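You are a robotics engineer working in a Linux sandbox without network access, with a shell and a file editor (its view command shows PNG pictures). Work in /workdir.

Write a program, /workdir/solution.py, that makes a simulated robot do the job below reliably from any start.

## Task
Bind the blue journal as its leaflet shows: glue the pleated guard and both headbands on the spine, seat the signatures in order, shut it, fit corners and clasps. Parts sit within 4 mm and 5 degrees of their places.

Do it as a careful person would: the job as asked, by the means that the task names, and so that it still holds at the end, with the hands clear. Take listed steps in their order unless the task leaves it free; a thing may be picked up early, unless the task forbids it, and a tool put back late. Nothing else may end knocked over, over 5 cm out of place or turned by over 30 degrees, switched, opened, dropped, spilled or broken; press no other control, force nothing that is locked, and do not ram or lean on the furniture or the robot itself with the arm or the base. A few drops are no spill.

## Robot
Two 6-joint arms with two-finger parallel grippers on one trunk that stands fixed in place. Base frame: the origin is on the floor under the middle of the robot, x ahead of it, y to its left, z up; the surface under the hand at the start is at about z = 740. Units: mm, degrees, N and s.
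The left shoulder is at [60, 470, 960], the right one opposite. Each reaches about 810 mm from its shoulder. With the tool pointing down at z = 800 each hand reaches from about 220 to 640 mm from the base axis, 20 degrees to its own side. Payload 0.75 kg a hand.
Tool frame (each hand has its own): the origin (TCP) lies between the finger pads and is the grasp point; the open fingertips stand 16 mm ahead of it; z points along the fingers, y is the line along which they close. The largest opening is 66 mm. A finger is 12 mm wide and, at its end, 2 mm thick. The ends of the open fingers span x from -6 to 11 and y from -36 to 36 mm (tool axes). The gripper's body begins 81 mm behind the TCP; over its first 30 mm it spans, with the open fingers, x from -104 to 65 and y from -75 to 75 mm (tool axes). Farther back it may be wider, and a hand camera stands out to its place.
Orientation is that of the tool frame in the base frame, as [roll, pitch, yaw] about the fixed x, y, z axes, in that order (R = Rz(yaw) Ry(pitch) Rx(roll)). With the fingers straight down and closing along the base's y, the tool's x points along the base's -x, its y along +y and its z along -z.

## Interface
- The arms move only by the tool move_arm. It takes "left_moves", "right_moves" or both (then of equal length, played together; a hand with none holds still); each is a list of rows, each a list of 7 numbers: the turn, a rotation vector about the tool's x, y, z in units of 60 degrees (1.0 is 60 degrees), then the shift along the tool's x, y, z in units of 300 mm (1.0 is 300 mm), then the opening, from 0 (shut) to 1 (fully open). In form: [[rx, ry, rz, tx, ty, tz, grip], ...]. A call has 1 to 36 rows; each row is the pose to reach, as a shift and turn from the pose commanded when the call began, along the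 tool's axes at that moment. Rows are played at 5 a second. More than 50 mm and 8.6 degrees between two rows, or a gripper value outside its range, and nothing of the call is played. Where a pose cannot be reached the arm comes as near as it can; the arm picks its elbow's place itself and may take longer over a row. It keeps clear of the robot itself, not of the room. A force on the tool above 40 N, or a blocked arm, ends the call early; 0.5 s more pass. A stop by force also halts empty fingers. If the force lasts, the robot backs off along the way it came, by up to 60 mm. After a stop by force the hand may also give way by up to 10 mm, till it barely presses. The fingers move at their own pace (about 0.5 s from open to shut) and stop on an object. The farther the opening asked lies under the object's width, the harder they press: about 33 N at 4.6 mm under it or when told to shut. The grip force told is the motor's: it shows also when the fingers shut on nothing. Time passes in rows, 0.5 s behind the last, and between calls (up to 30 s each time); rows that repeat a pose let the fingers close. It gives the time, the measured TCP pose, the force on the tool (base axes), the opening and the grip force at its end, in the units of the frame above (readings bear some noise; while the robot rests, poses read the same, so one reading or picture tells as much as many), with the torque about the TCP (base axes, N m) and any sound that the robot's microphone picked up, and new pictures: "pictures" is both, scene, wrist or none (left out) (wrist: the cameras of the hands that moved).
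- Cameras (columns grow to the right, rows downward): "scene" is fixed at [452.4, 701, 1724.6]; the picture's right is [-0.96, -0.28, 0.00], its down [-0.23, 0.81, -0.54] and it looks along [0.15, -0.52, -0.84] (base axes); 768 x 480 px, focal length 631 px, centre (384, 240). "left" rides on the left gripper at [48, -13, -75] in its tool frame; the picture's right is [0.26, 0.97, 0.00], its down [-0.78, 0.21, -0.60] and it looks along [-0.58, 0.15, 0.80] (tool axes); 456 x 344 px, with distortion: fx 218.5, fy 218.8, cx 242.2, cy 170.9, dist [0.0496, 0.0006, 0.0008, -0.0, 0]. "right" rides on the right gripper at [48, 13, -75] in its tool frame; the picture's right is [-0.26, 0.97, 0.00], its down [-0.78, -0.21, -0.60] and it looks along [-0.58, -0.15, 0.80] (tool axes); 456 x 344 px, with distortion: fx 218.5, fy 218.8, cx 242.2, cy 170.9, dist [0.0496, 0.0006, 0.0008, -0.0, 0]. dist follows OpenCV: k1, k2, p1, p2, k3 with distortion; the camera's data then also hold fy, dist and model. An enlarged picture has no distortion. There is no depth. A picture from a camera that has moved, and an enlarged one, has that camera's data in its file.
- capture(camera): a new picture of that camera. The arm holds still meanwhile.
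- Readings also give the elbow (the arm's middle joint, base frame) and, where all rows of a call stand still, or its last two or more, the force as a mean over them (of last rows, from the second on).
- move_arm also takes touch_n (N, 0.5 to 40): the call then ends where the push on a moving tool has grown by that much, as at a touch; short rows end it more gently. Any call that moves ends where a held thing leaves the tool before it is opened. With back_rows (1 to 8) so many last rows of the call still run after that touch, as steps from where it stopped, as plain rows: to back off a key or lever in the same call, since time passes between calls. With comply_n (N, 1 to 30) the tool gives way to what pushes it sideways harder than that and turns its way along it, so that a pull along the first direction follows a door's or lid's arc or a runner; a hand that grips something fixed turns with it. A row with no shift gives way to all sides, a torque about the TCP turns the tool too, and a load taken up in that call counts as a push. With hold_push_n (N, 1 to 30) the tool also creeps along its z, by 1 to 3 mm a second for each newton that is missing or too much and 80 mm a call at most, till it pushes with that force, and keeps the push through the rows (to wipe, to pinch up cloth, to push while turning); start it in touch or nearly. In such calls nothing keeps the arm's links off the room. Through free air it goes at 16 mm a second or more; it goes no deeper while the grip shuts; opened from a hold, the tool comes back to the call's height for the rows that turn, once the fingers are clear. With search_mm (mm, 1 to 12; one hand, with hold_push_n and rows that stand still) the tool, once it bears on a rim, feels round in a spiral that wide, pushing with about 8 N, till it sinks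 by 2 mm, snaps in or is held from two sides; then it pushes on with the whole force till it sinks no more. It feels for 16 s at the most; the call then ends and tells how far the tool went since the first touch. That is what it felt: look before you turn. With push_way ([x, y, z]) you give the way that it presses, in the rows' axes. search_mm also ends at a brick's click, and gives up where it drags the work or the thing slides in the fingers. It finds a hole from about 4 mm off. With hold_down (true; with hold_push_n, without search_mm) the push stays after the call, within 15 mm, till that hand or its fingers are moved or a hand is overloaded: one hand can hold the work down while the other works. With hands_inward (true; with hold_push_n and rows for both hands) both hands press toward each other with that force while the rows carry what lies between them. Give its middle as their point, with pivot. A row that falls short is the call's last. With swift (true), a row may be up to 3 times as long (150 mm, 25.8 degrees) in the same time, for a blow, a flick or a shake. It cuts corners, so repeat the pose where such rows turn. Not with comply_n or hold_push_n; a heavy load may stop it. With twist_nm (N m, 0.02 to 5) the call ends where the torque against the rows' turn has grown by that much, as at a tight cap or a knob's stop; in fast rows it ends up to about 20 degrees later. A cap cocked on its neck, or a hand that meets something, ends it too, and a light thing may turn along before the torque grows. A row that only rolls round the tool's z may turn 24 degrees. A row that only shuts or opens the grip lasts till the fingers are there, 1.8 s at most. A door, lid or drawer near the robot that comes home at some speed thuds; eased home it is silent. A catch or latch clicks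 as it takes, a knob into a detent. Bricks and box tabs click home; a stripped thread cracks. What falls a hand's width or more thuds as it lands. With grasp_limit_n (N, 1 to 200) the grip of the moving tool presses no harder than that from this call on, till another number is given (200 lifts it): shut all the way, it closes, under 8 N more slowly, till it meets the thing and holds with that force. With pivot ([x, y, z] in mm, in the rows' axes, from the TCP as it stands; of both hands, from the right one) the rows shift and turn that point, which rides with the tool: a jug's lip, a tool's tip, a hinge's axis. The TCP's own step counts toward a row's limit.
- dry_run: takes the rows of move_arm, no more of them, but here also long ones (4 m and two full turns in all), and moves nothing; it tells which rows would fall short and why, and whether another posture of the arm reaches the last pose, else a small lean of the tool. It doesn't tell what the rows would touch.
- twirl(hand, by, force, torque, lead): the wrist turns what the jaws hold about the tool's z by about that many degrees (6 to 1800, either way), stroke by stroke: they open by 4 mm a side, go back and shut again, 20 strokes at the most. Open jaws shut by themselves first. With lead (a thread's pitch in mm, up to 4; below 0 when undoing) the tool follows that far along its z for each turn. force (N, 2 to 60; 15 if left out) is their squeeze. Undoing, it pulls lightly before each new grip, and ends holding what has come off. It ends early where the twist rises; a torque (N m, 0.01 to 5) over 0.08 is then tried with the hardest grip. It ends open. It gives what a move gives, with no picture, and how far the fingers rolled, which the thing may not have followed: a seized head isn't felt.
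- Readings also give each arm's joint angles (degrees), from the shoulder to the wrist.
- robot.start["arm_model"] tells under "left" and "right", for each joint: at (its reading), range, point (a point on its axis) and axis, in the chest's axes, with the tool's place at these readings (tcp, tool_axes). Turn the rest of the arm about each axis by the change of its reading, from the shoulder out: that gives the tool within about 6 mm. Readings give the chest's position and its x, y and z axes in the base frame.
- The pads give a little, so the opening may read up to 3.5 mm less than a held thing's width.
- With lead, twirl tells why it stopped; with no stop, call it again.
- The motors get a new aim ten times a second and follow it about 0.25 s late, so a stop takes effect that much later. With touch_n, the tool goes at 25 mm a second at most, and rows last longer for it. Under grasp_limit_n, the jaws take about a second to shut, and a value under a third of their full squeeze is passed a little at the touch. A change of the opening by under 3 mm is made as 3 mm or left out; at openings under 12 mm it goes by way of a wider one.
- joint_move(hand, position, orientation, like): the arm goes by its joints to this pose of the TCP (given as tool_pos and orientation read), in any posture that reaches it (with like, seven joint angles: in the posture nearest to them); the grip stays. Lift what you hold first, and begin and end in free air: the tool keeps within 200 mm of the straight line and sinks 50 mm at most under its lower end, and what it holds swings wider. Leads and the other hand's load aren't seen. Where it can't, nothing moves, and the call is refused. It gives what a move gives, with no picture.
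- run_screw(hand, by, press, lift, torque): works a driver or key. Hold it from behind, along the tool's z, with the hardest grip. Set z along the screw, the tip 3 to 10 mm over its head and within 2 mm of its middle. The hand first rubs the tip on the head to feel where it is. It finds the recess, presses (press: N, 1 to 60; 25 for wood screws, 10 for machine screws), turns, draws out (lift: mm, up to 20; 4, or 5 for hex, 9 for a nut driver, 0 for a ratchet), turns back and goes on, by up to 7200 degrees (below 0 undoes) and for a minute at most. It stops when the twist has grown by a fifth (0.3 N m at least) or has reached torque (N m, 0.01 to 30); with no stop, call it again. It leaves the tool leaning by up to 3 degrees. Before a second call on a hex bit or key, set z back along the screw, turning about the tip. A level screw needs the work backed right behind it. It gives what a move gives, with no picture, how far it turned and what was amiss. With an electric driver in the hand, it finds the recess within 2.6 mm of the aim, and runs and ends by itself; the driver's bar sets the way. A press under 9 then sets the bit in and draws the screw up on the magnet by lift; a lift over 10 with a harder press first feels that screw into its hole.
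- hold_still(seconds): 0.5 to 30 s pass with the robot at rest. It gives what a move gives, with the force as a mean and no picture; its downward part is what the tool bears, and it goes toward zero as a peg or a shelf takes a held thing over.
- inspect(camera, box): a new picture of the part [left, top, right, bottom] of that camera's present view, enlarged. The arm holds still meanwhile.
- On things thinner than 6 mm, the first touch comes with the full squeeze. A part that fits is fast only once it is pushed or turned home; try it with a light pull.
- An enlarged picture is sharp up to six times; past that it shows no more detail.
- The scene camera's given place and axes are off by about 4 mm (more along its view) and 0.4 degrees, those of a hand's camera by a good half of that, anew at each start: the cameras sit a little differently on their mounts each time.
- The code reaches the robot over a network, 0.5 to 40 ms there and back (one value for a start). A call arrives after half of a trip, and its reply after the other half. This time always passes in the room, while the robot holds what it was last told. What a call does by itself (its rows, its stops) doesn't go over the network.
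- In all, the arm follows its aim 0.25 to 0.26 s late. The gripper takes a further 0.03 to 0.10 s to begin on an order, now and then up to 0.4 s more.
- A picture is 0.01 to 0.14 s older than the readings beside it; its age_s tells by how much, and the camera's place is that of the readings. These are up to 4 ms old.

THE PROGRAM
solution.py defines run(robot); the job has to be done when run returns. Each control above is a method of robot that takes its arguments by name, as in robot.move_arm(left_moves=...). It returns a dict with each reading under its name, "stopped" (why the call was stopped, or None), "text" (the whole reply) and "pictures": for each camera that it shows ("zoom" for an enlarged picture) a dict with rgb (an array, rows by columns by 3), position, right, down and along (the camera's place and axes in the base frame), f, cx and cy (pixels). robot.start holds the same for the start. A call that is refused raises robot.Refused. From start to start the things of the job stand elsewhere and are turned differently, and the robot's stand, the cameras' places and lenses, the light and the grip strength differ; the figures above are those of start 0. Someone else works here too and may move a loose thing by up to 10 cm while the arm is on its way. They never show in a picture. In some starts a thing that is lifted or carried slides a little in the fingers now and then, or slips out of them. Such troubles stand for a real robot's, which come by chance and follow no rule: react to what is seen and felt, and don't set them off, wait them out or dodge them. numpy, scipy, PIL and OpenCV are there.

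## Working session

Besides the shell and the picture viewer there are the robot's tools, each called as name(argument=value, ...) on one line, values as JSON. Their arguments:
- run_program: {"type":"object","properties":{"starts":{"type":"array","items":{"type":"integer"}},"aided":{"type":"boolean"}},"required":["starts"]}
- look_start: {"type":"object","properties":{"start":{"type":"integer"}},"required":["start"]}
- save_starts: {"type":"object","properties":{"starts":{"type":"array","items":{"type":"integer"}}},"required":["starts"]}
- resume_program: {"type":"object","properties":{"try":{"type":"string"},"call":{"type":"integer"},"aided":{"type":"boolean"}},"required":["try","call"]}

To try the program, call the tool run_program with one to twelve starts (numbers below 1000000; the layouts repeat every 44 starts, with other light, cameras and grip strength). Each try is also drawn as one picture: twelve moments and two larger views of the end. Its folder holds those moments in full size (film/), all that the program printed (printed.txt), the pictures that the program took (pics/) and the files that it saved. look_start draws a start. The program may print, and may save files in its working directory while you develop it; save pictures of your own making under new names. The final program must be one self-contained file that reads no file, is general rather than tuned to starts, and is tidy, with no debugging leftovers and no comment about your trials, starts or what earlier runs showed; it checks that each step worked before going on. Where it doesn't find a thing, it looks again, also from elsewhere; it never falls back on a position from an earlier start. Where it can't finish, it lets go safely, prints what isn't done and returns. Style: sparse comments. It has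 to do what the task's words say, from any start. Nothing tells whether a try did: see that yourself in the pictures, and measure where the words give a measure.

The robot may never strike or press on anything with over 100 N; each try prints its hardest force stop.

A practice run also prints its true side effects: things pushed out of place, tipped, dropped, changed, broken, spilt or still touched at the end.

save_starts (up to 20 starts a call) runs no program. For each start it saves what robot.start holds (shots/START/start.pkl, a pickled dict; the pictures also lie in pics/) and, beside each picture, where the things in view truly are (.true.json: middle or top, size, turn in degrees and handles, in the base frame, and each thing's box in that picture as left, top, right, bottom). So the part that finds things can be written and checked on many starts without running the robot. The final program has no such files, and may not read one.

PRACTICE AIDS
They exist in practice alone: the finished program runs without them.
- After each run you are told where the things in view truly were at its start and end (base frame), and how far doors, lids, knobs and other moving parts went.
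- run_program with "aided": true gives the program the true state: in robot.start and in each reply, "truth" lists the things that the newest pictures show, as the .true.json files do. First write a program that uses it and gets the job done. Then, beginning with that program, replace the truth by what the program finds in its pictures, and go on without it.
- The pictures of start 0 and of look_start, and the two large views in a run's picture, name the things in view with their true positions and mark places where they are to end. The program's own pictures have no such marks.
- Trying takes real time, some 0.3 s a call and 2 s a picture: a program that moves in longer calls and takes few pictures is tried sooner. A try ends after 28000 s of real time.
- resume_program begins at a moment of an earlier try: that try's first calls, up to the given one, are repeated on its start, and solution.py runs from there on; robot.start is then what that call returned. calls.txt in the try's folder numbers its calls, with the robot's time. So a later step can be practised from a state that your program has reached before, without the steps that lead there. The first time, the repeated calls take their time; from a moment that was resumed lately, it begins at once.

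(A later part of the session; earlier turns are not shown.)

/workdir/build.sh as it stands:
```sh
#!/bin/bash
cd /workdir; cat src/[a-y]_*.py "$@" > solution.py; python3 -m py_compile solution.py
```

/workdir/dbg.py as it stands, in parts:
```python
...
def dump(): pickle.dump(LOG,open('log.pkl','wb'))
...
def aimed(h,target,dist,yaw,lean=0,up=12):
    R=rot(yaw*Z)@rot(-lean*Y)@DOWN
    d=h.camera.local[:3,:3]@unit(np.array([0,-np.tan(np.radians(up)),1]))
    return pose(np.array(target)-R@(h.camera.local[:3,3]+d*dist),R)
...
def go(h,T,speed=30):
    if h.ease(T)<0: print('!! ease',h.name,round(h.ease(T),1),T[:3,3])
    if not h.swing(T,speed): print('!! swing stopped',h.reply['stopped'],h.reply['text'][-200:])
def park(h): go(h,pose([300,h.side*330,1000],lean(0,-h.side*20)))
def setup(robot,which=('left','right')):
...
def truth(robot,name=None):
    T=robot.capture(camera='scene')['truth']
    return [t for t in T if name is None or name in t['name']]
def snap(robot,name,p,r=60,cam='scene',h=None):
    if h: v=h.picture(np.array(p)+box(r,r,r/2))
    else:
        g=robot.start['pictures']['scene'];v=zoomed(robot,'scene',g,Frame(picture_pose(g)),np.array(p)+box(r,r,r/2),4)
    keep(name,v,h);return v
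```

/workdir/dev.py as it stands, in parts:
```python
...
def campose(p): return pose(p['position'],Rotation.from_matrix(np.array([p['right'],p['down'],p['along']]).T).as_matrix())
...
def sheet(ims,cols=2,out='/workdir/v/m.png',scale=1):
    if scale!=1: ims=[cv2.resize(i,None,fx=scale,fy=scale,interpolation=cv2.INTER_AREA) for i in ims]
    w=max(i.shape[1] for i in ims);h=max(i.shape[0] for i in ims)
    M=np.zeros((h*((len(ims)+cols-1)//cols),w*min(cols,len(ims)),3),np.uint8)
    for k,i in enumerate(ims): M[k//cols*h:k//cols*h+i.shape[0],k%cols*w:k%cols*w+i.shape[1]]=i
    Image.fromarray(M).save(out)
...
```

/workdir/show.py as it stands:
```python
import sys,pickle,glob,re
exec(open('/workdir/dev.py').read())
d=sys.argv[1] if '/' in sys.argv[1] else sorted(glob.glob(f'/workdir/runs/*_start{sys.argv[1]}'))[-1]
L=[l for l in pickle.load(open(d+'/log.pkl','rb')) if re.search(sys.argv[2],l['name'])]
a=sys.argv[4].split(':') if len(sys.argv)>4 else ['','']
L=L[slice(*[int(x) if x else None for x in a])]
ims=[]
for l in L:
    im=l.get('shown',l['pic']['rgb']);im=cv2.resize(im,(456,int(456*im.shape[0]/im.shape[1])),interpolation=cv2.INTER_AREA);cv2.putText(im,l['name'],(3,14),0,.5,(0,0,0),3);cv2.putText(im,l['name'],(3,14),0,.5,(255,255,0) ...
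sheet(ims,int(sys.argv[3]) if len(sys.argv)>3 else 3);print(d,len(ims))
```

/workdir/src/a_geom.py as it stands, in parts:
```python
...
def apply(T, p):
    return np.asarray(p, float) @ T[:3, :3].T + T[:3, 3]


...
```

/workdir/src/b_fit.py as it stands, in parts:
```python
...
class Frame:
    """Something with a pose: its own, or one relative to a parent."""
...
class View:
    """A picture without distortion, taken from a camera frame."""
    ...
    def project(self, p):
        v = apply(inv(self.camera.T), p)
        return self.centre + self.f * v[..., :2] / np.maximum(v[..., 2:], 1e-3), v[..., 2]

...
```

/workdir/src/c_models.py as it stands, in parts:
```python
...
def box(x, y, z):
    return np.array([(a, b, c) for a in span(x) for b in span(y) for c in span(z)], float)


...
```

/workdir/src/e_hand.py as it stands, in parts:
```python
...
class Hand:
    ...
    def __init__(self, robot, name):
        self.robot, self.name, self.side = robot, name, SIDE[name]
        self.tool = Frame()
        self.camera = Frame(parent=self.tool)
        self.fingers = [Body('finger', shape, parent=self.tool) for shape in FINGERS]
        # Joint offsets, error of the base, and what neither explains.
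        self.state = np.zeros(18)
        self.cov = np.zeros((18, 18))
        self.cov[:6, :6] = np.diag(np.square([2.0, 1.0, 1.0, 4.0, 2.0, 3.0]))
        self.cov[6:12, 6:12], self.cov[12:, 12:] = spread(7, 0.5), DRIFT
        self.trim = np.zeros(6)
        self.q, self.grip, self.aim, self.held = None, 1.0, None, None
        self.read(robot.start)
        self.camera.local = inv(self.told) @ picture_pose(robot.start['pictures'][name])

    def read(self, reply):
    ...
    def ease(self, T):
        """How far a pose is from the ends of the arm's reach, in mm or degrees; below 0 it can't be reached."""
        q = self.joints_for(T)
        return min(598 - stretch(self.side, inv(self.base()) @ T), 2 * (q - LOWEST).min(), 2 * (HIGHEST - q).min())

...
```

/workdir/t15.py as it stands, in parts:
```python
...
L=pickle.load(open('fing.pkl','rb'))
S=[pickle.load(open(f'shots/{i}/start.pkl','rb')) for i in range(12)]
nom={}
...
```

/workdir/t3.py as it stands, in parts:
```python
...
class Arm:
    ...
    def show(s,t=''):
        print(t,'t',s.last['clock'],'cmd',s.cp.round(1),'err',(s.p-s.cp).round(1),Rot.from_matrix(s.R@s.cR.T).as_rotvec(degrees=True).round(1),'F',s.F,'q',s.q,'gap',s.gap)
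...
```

View /workdir/v/m.png

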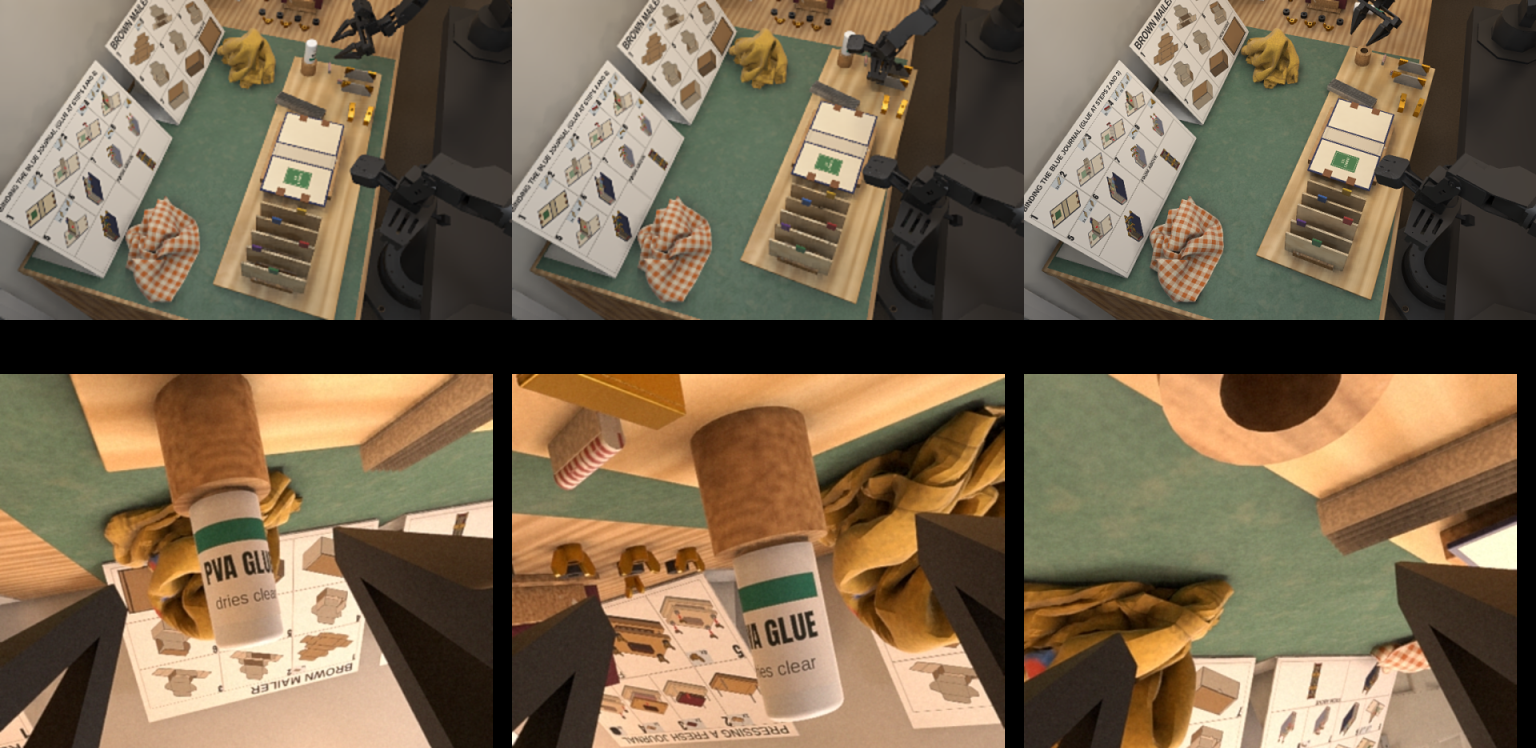

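```bash
cd /workdir
cat > t17.py <<'E'
exec(open('dev.py').read())
C=[(502,65),(502,65),(502,15),(552,15),(502,115),(452,115),(452,65),(502,65),(452,115),(452,115),(452,115),(552,115)]
ims=[]
for i in range(12):
    s=pickle.load(open(f'shots/{i}/start.pkl','rb'));p=s['pictures']['scene'];v=View(p,Frame(campose(p)))
    gx,gy=np.meshgrid(np.arange(-330,330,2.5),np.arange(600,-750,-2.5))
    uv=v.project(np.dstack([gx+C[i][0],gy+C[i][1],0*gx+742]))[0].astype(np.float32)
    im=cv2.remap(v.rgb,uv[...,0],uv[...,1],cv2.INTER_LINEAR)
    P=lambda x,y:(int((x+330)/2.5),int((600-y)/2.5))
    dx,dy=455-C[i][0],-12-C[i][1]
    cv2.rectangle(im,P(dx-162,dy+405),P(dx+123,dy-405),(255,0,0));cv2.putText(im,f'{i} {C[i]}',(2,14),0,.5,(255,255,0))
    ims.append(im)
sheet(ims,6,scale=1.15)
E
python3 t17.py
```

```text
(no output)
```

View /workdir/v/m.png

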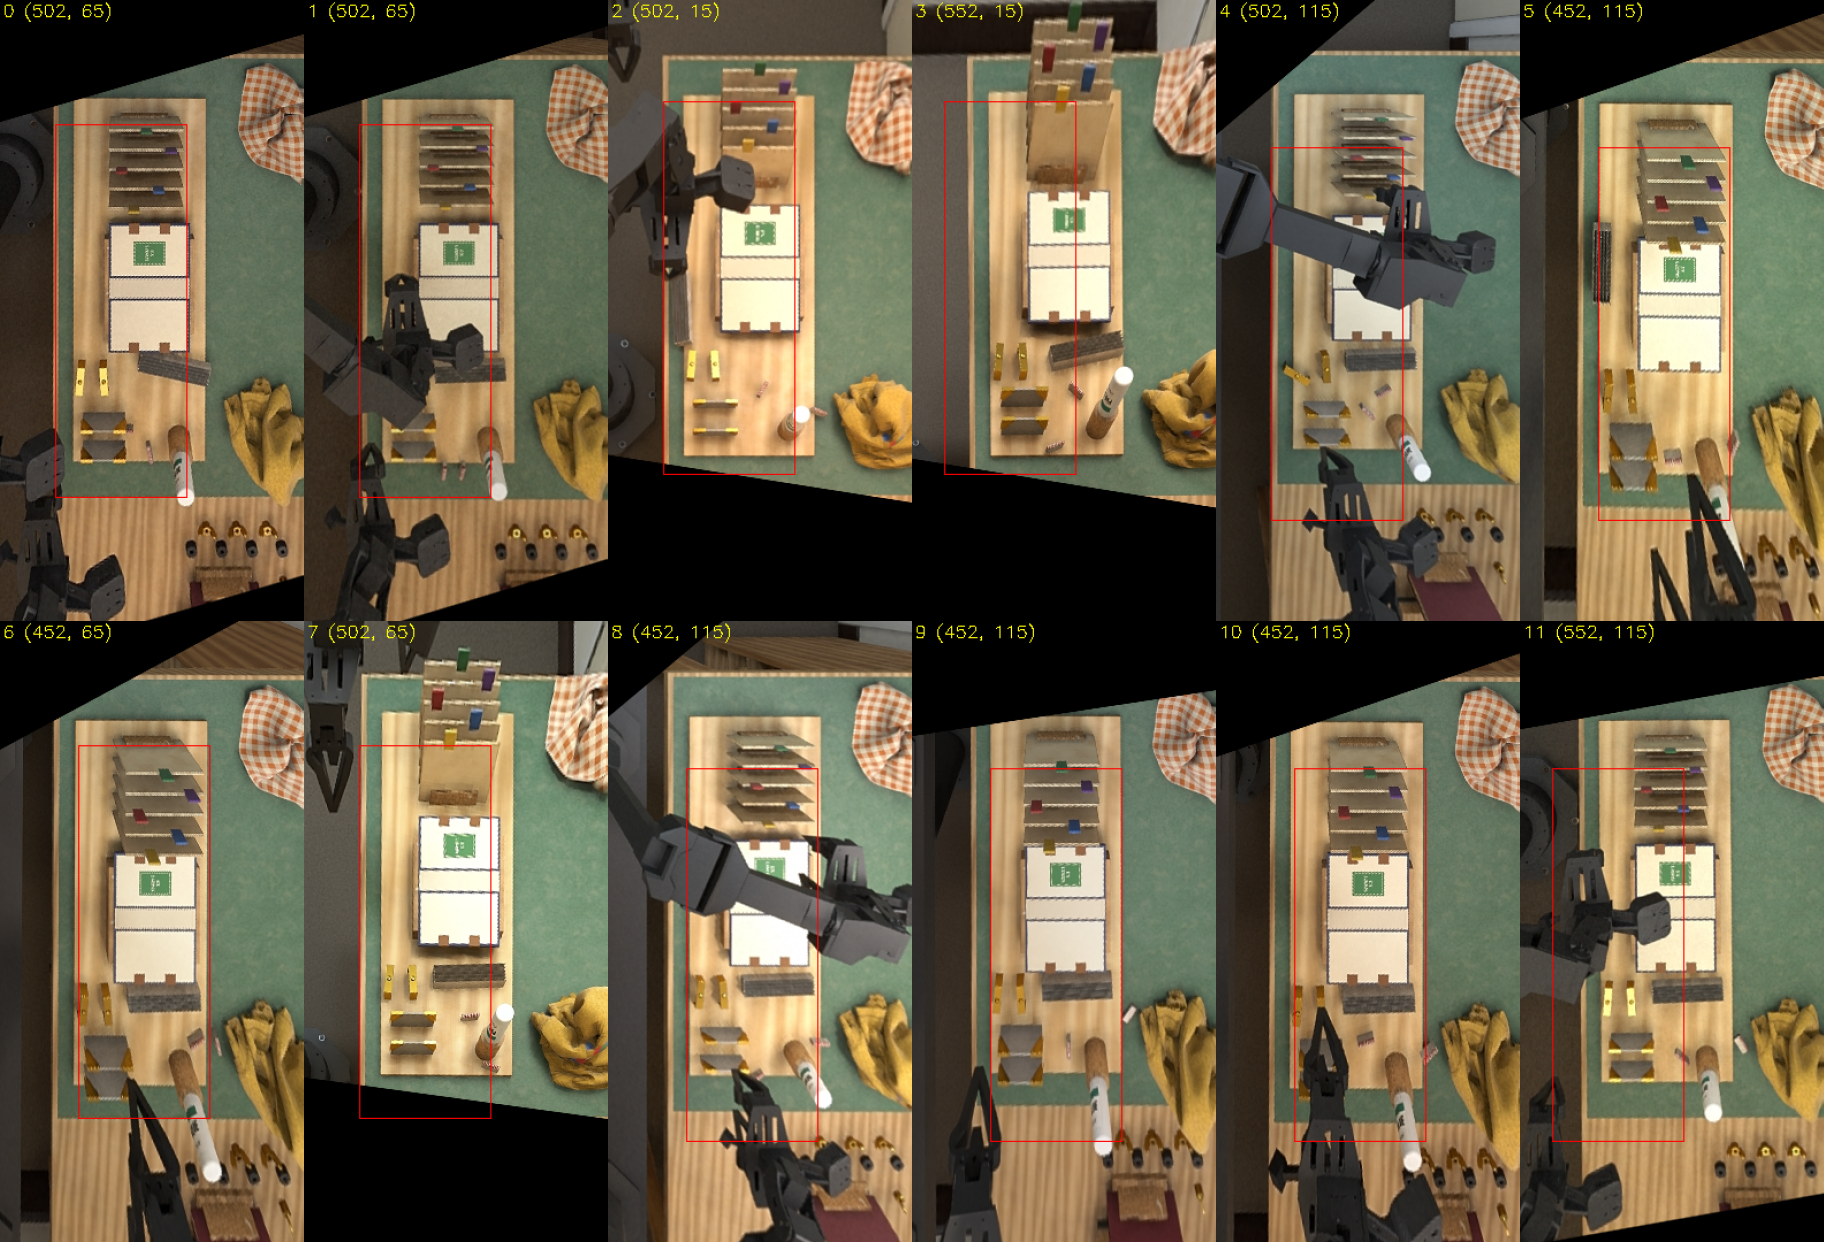

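```bash
cd /workdir && cat >> dbg.py <<'E'
def lowest(T): return min(apply(T,box((-104,65),75,(-111,-81)))[:,2].min(),apply(T,box(10,36,16))[:,2].min())
def view_at(h,t,dist,yaw,L,floor,up=14):
    for k in range(30):
        T=aimed(h,t,dist,yaw,L,up)
        if lowest(T)>floor and h.ease(T)>3: go(h,T);return True
        dist+=8
    print('!! no view',t,yaw,L);return False
E
cat > e.py <<'E'
def run(robot):
  try:
    c,W,h,r=setup(robot)
    T={}
    for t in truth(robot): T.setdefault(t['name'],[]).append(np.array(t['centre']));print(t['name'],np.array(t['centre'])-c,t.get('size'),t.get('yaw'))
    for k,(yaw,L) in enumerate(((0,20),(-25,45),(15,50),(-50,25),(0,62))):
        if view_at(h,c+[-60,270,0],170,yaw,L,880 if L<40 else 800):
            snap(robot,f'rack{k}',c+[-30,270,10],100,h=h);snap(robot,f'rackend{k}',c+[-75,330,-18],35,h=h)
    for k,(yaw,L) in enumerate(((-30,20),(-60,30))):
        if view_at(h,c+[0,370,-10],200,yaw,L,880): snap(robot,f'rackside{k}',c+[0,360,0],90,h=h)
    park(h)
    for k,(yaw,L) in enumerate(((0,0),(40,10),(0,40),(70,30),(-35,30),(90,45))):
        if view_at(r,c+[-100,-260,0],190,yaw,L,850):
            snap(robot,f'parts{k}',c+[-100,-260,0],100,h=r)
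            snap(robot,f'corner{k}',c+[-129,-285,2],20,h=r);snap(robot,f'cornerfar{k}',c+[-61,-285,2],20,h=r);snap(robot,f'clasp{k}',c+[-95,-200,-14],32,h=r)
    for k,(yaw,L) in enumerate(((20,10),(60,25),(0,35))):
        if view_at(r,c+[20,-225,-15],230,yaw,L,905):
            snap(robot,f'guard{k}',c+[25,-185,-17],70,h=r);snap(robot,f'guardend{k}',c+[-45,-188,-17],22,h=r);snap(robot,f'band{k}',c+[28,-270,-18],22,h=r);snap(robot,f'bottle{k}',c+[65,-335,30],60,h=r)
  finally: dump()
E
./build.sh dbg.py e.py
```

```text
(no output)
```

run_program(starts=[7], aided=true)

```text
start 7: the program ran to its end; ended at 113 s after 95 calls; force stops 0; side effects: none; picture: runs/011_start7/film.png
truly, at the start (base frame, mm): pleated guard middle [527.0, -120.0, 757.0], turned -88.0 degrees; striped headband middle [575.0, -311.0, 756.0], turned 160.0 degrees; striped headband middle [530.0, -205.0, 756.0], turned -174.0 degrees; red tabbed signature middle [492.0, 339.0, 800.0], turned -90.0 degrees; yellow tabbed signature middle [492.0, 263.0, 800.0], turned -90.0 degrees; green tabbed signature middle [492.0, 415.0, 800.0], turned -90.0 degrees; blue tabbed signature middle [492.0, 301.0, 800.0], turned -90.0 degrees; purple tabbed signature middle [492.0, 377.0, 800.0], turned -90.0 degrees; brass corner middle [442.0, -220.0, 776.0], turned -90.0 degrees; brass corner middle [373.0, -220.0, 776.0], turned 90.0 degrees; brass corner middle [442.0, -280.0, 776.0], turned -90.0 degrees; brass corner middle [373.0, -280.0, 776.0], turned 90.0 degrees; brass clasp middle [407.0, -135.0, 760.0], turned -86.0 degrees; brass clasp middle [357.0, -135.0, 760.0], turned -95.0 degrees; case front board middle [502.0, 144.0, 772.0], turned to -0.0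 degrees (shut 90.0, open 0.0); blue journal case middle [502.0, 65.0, 772.0], turned -90.0 degrees
truly, at the end (base frame, mm): pleated guard middle [527.0, -120.0, 757.0], turned -88.0 degrees; striped headband middle [575.0, -311.0, 756.0], turned 160.0 degrees; striped headband middle [530.0, -205.0, 756.0], turned -174.0 degrees; red tabbed signature middle [492.0, 339.0, 800.0], turned -90.0 degrees; yellow tabbed signature middle [492.0, 263.0, 800.0], turned -90.0 degrees; green tabbed signature middle [492.0, 415.0, 800.0], turned -90.0 degrees; blue tabbed signature middle [492.0, 301.0, 800.0], turned -90.0 degrees; purple tabbed signature middle [492.0, 377.0, 800.0], turned -90.0 degrees; brass corner middle [442.0, -220.0, 776.0], turned -90.0 degrees; brass corner middle [373.0, -220.0, 776.0], turned 90.0 degrees; brass corner middle [442.0, -280.0, 776.0], turned -90.0 degrees; brass corner middle [373.0, -280.0, 776.0], turned 90.0 degrees; brass clasp middle [407.0, -135.0, 760.0], turned -86.0 degrees; brass clasp middle [357.0, -135.0, 760.0], turned -95.0 degrees; case back board middle [502.0, -14.0, 772.0], turned to -0.0 degrees (shut 90.0, open 0.0); nozzle glue bottle middle [567.0, -270.0, 813.0], turned -90.0 degrees
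truly, parts that move: case front board turns from 90 (shut) to 0 (open) degrees: -0 at the start, -0 to -0 on the way, -0 at the end; case back board turns from 90 (shut) to 0 (open) degrees: -0 at the start, -0 to -0 on the way, -0 at the end
loc  left 0.89 [-1.31  0.89  0.82 -1.63  1.47 -1.36]
loc  left 0.91 [-0.25  0.49 -0.34 -0.02 -0.08 -0.02]
loc  left 0.9 [ 0.23 -0.19  0.3   0.1   0.05  0.  ]
loc  right 0.89 [ 4.54 -8.51 -1.27 -2.81  0.42 -0.12]
loc  right 0.9 [ 0.27  1.74  0.07 -0.15  0.06  0.06]
loc  right 0.87 [ 0.33  0.07 -0.05 -0.07  0.38  0.03]
pleated guard [  25. -185.  -17.] [38.0, 151.0, 19.0] -88.0
striped headband [  73. -376.  -18.] [36.0, 8.0, 16.0] 160.0
striped headband [  28. -270.  -18.] [36.0, 8.0, 16.0] -174.0
red tabbed signature [-10. 274.  26.] [5.0, 146.0, 105.0] -90.0
yellow tabbed signature [-10. 198.  26.] [5.0, 146.0, 105.0] -90.0
green tabbed signature [-10. 350.  26.] [5.0, 146.0, 105.0] -90.0
blue tabbed signature [-10. 236.  26.] [5.0, 146.0, 105.0] -90.0
purple tabbed signature [-10. 312.  26.] [5.0, 146.0, 105.0] -90.0
brass corner [ -60. -285.    2.] [9.0, 27.0, 26.0] -90.0
brass corner [-129. -285.    2.] [9.0, 27.0, 26.0] 90.0
brass corner [ -60. -345.    2.] [9.0, 27.0, 26.0] -90.0
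brass corner [-129. -345.    2.] [9.0, 27.0, 26.0] 90.0
brass clasp [ -95. -200.  -14.] [60.0, 16.0, 24.0] -86.0
brass clasp [-145. -200.  -14.] [60.0, 16.0, 24.0] -95.0
nozzle glue bottle [  65. -335.   39.] [34.0, 34.0, 105.0] -90.0
case front board [ 0. 79. -2.] None None
!! swing stopped None 10.2]
right_elbow: [34.3, -484.9, 1264.0]
left joints allow a turn about the tool's z of: [0.0, -20.0]
chest position: [0.0, 0.0, 960.0]
chest axes: [[1.0, 0.0, 0.0], [0.0, 1.0, 0.0], [0.0, 0.0, 1.0]]
!! no view [442. 335. 774.] 0 62
```

```bash
cd /workdir && python3 show.py 7 '^rack' 4
```

```text
/workdir/runs/011_start7 10
```

View /workdir/v/m.png

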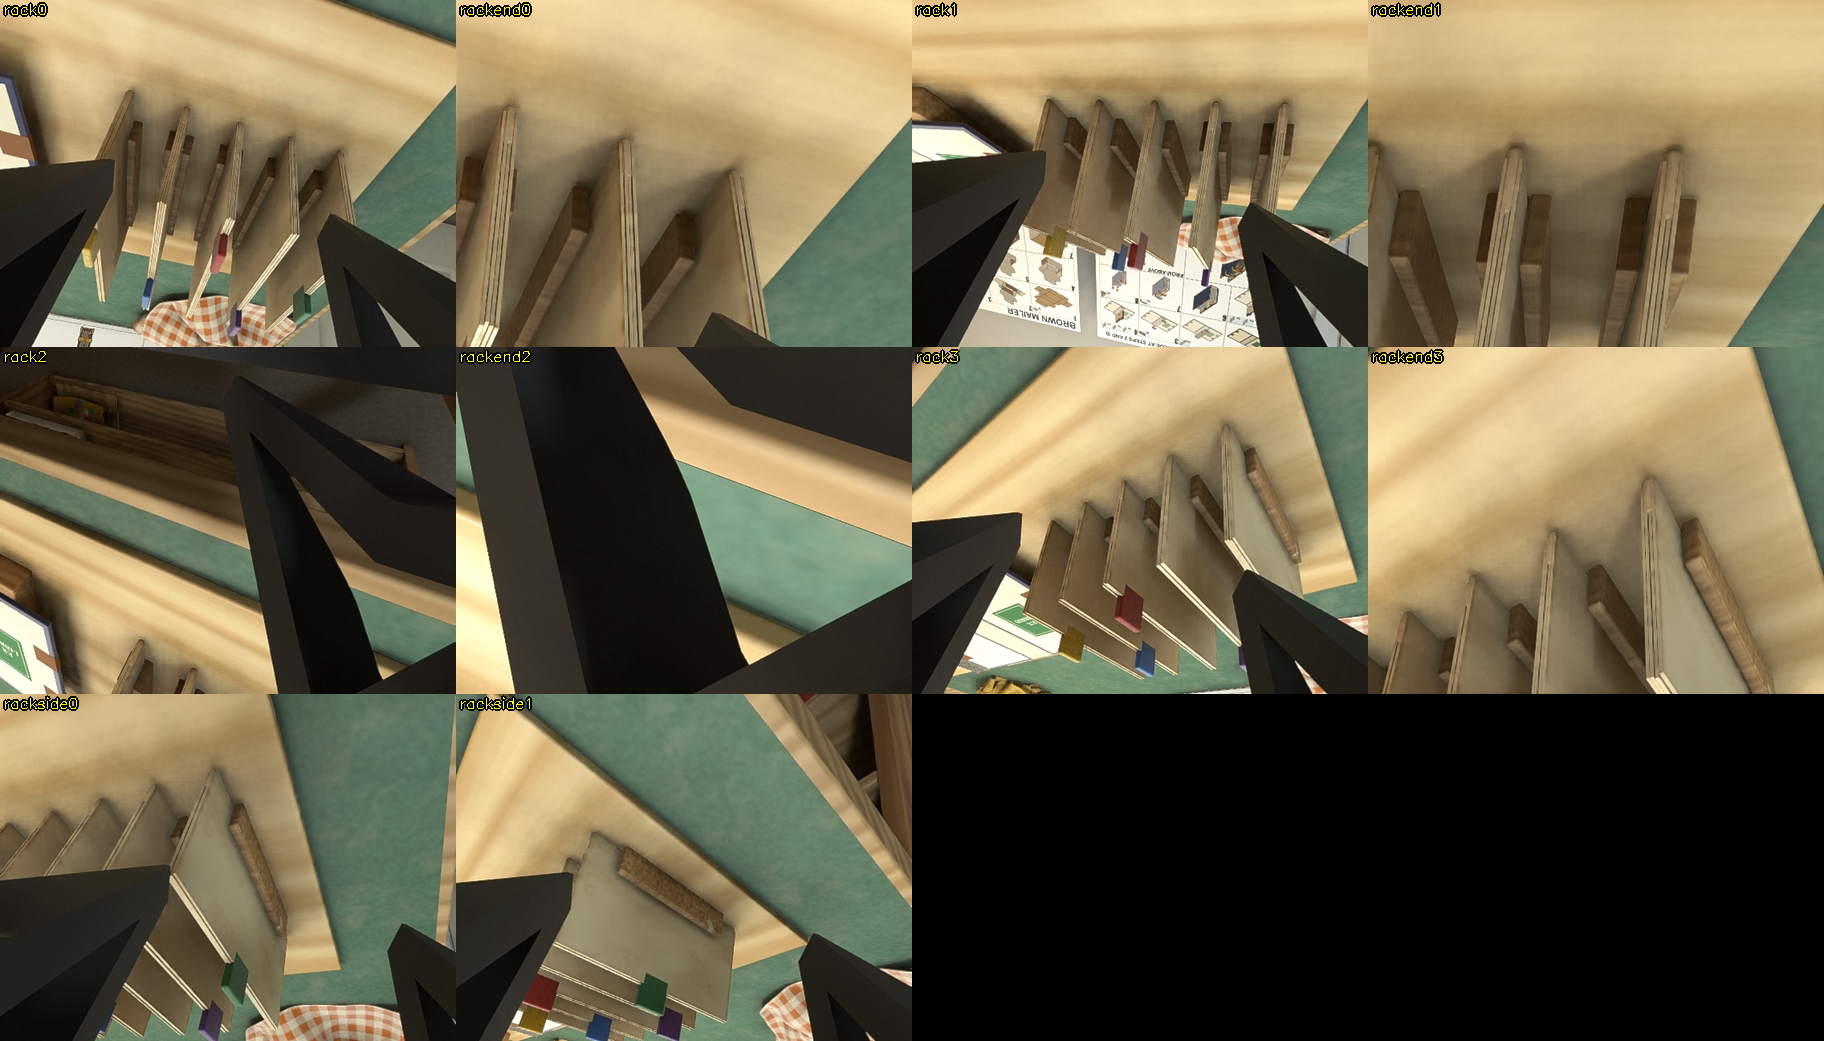

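```bash
cd /workdir && python3 show.py 7 '^(parts|corner|clasp)' 4 0:20
```

```text
/workdir/runs/011_start7 20
```

View /workdir/v/m.png

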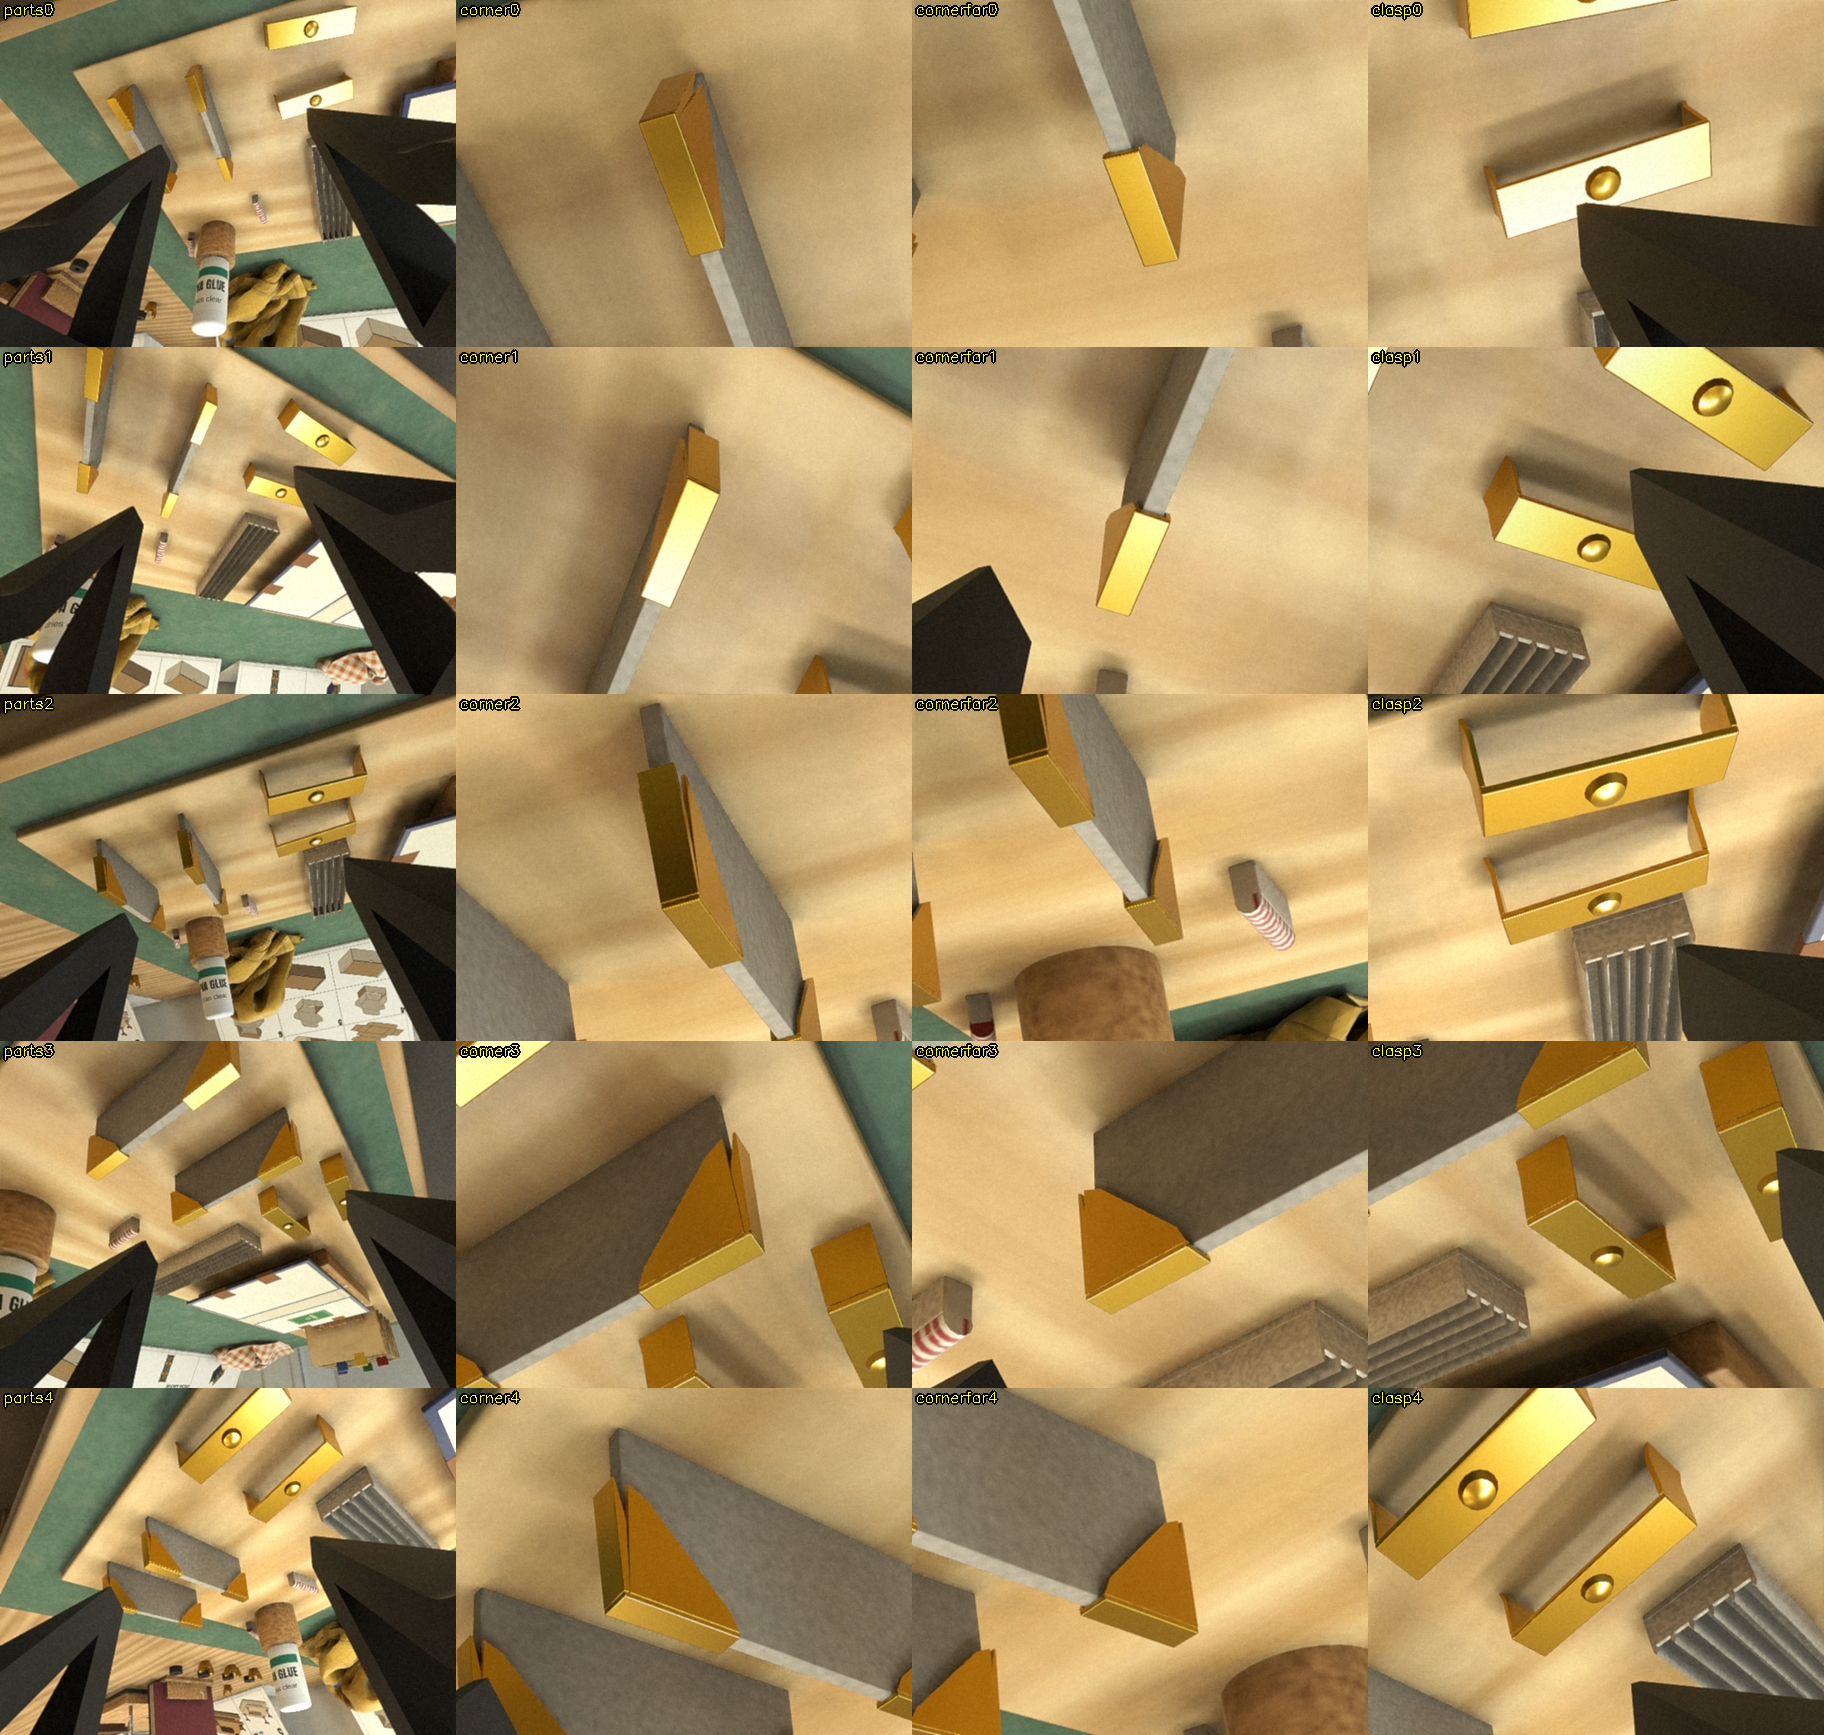

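```bash
cd /workdir && python3 show.py 7 '^(guard|band|bottle)' 4
```

```text
/workdir/runs/011_start7 12
```

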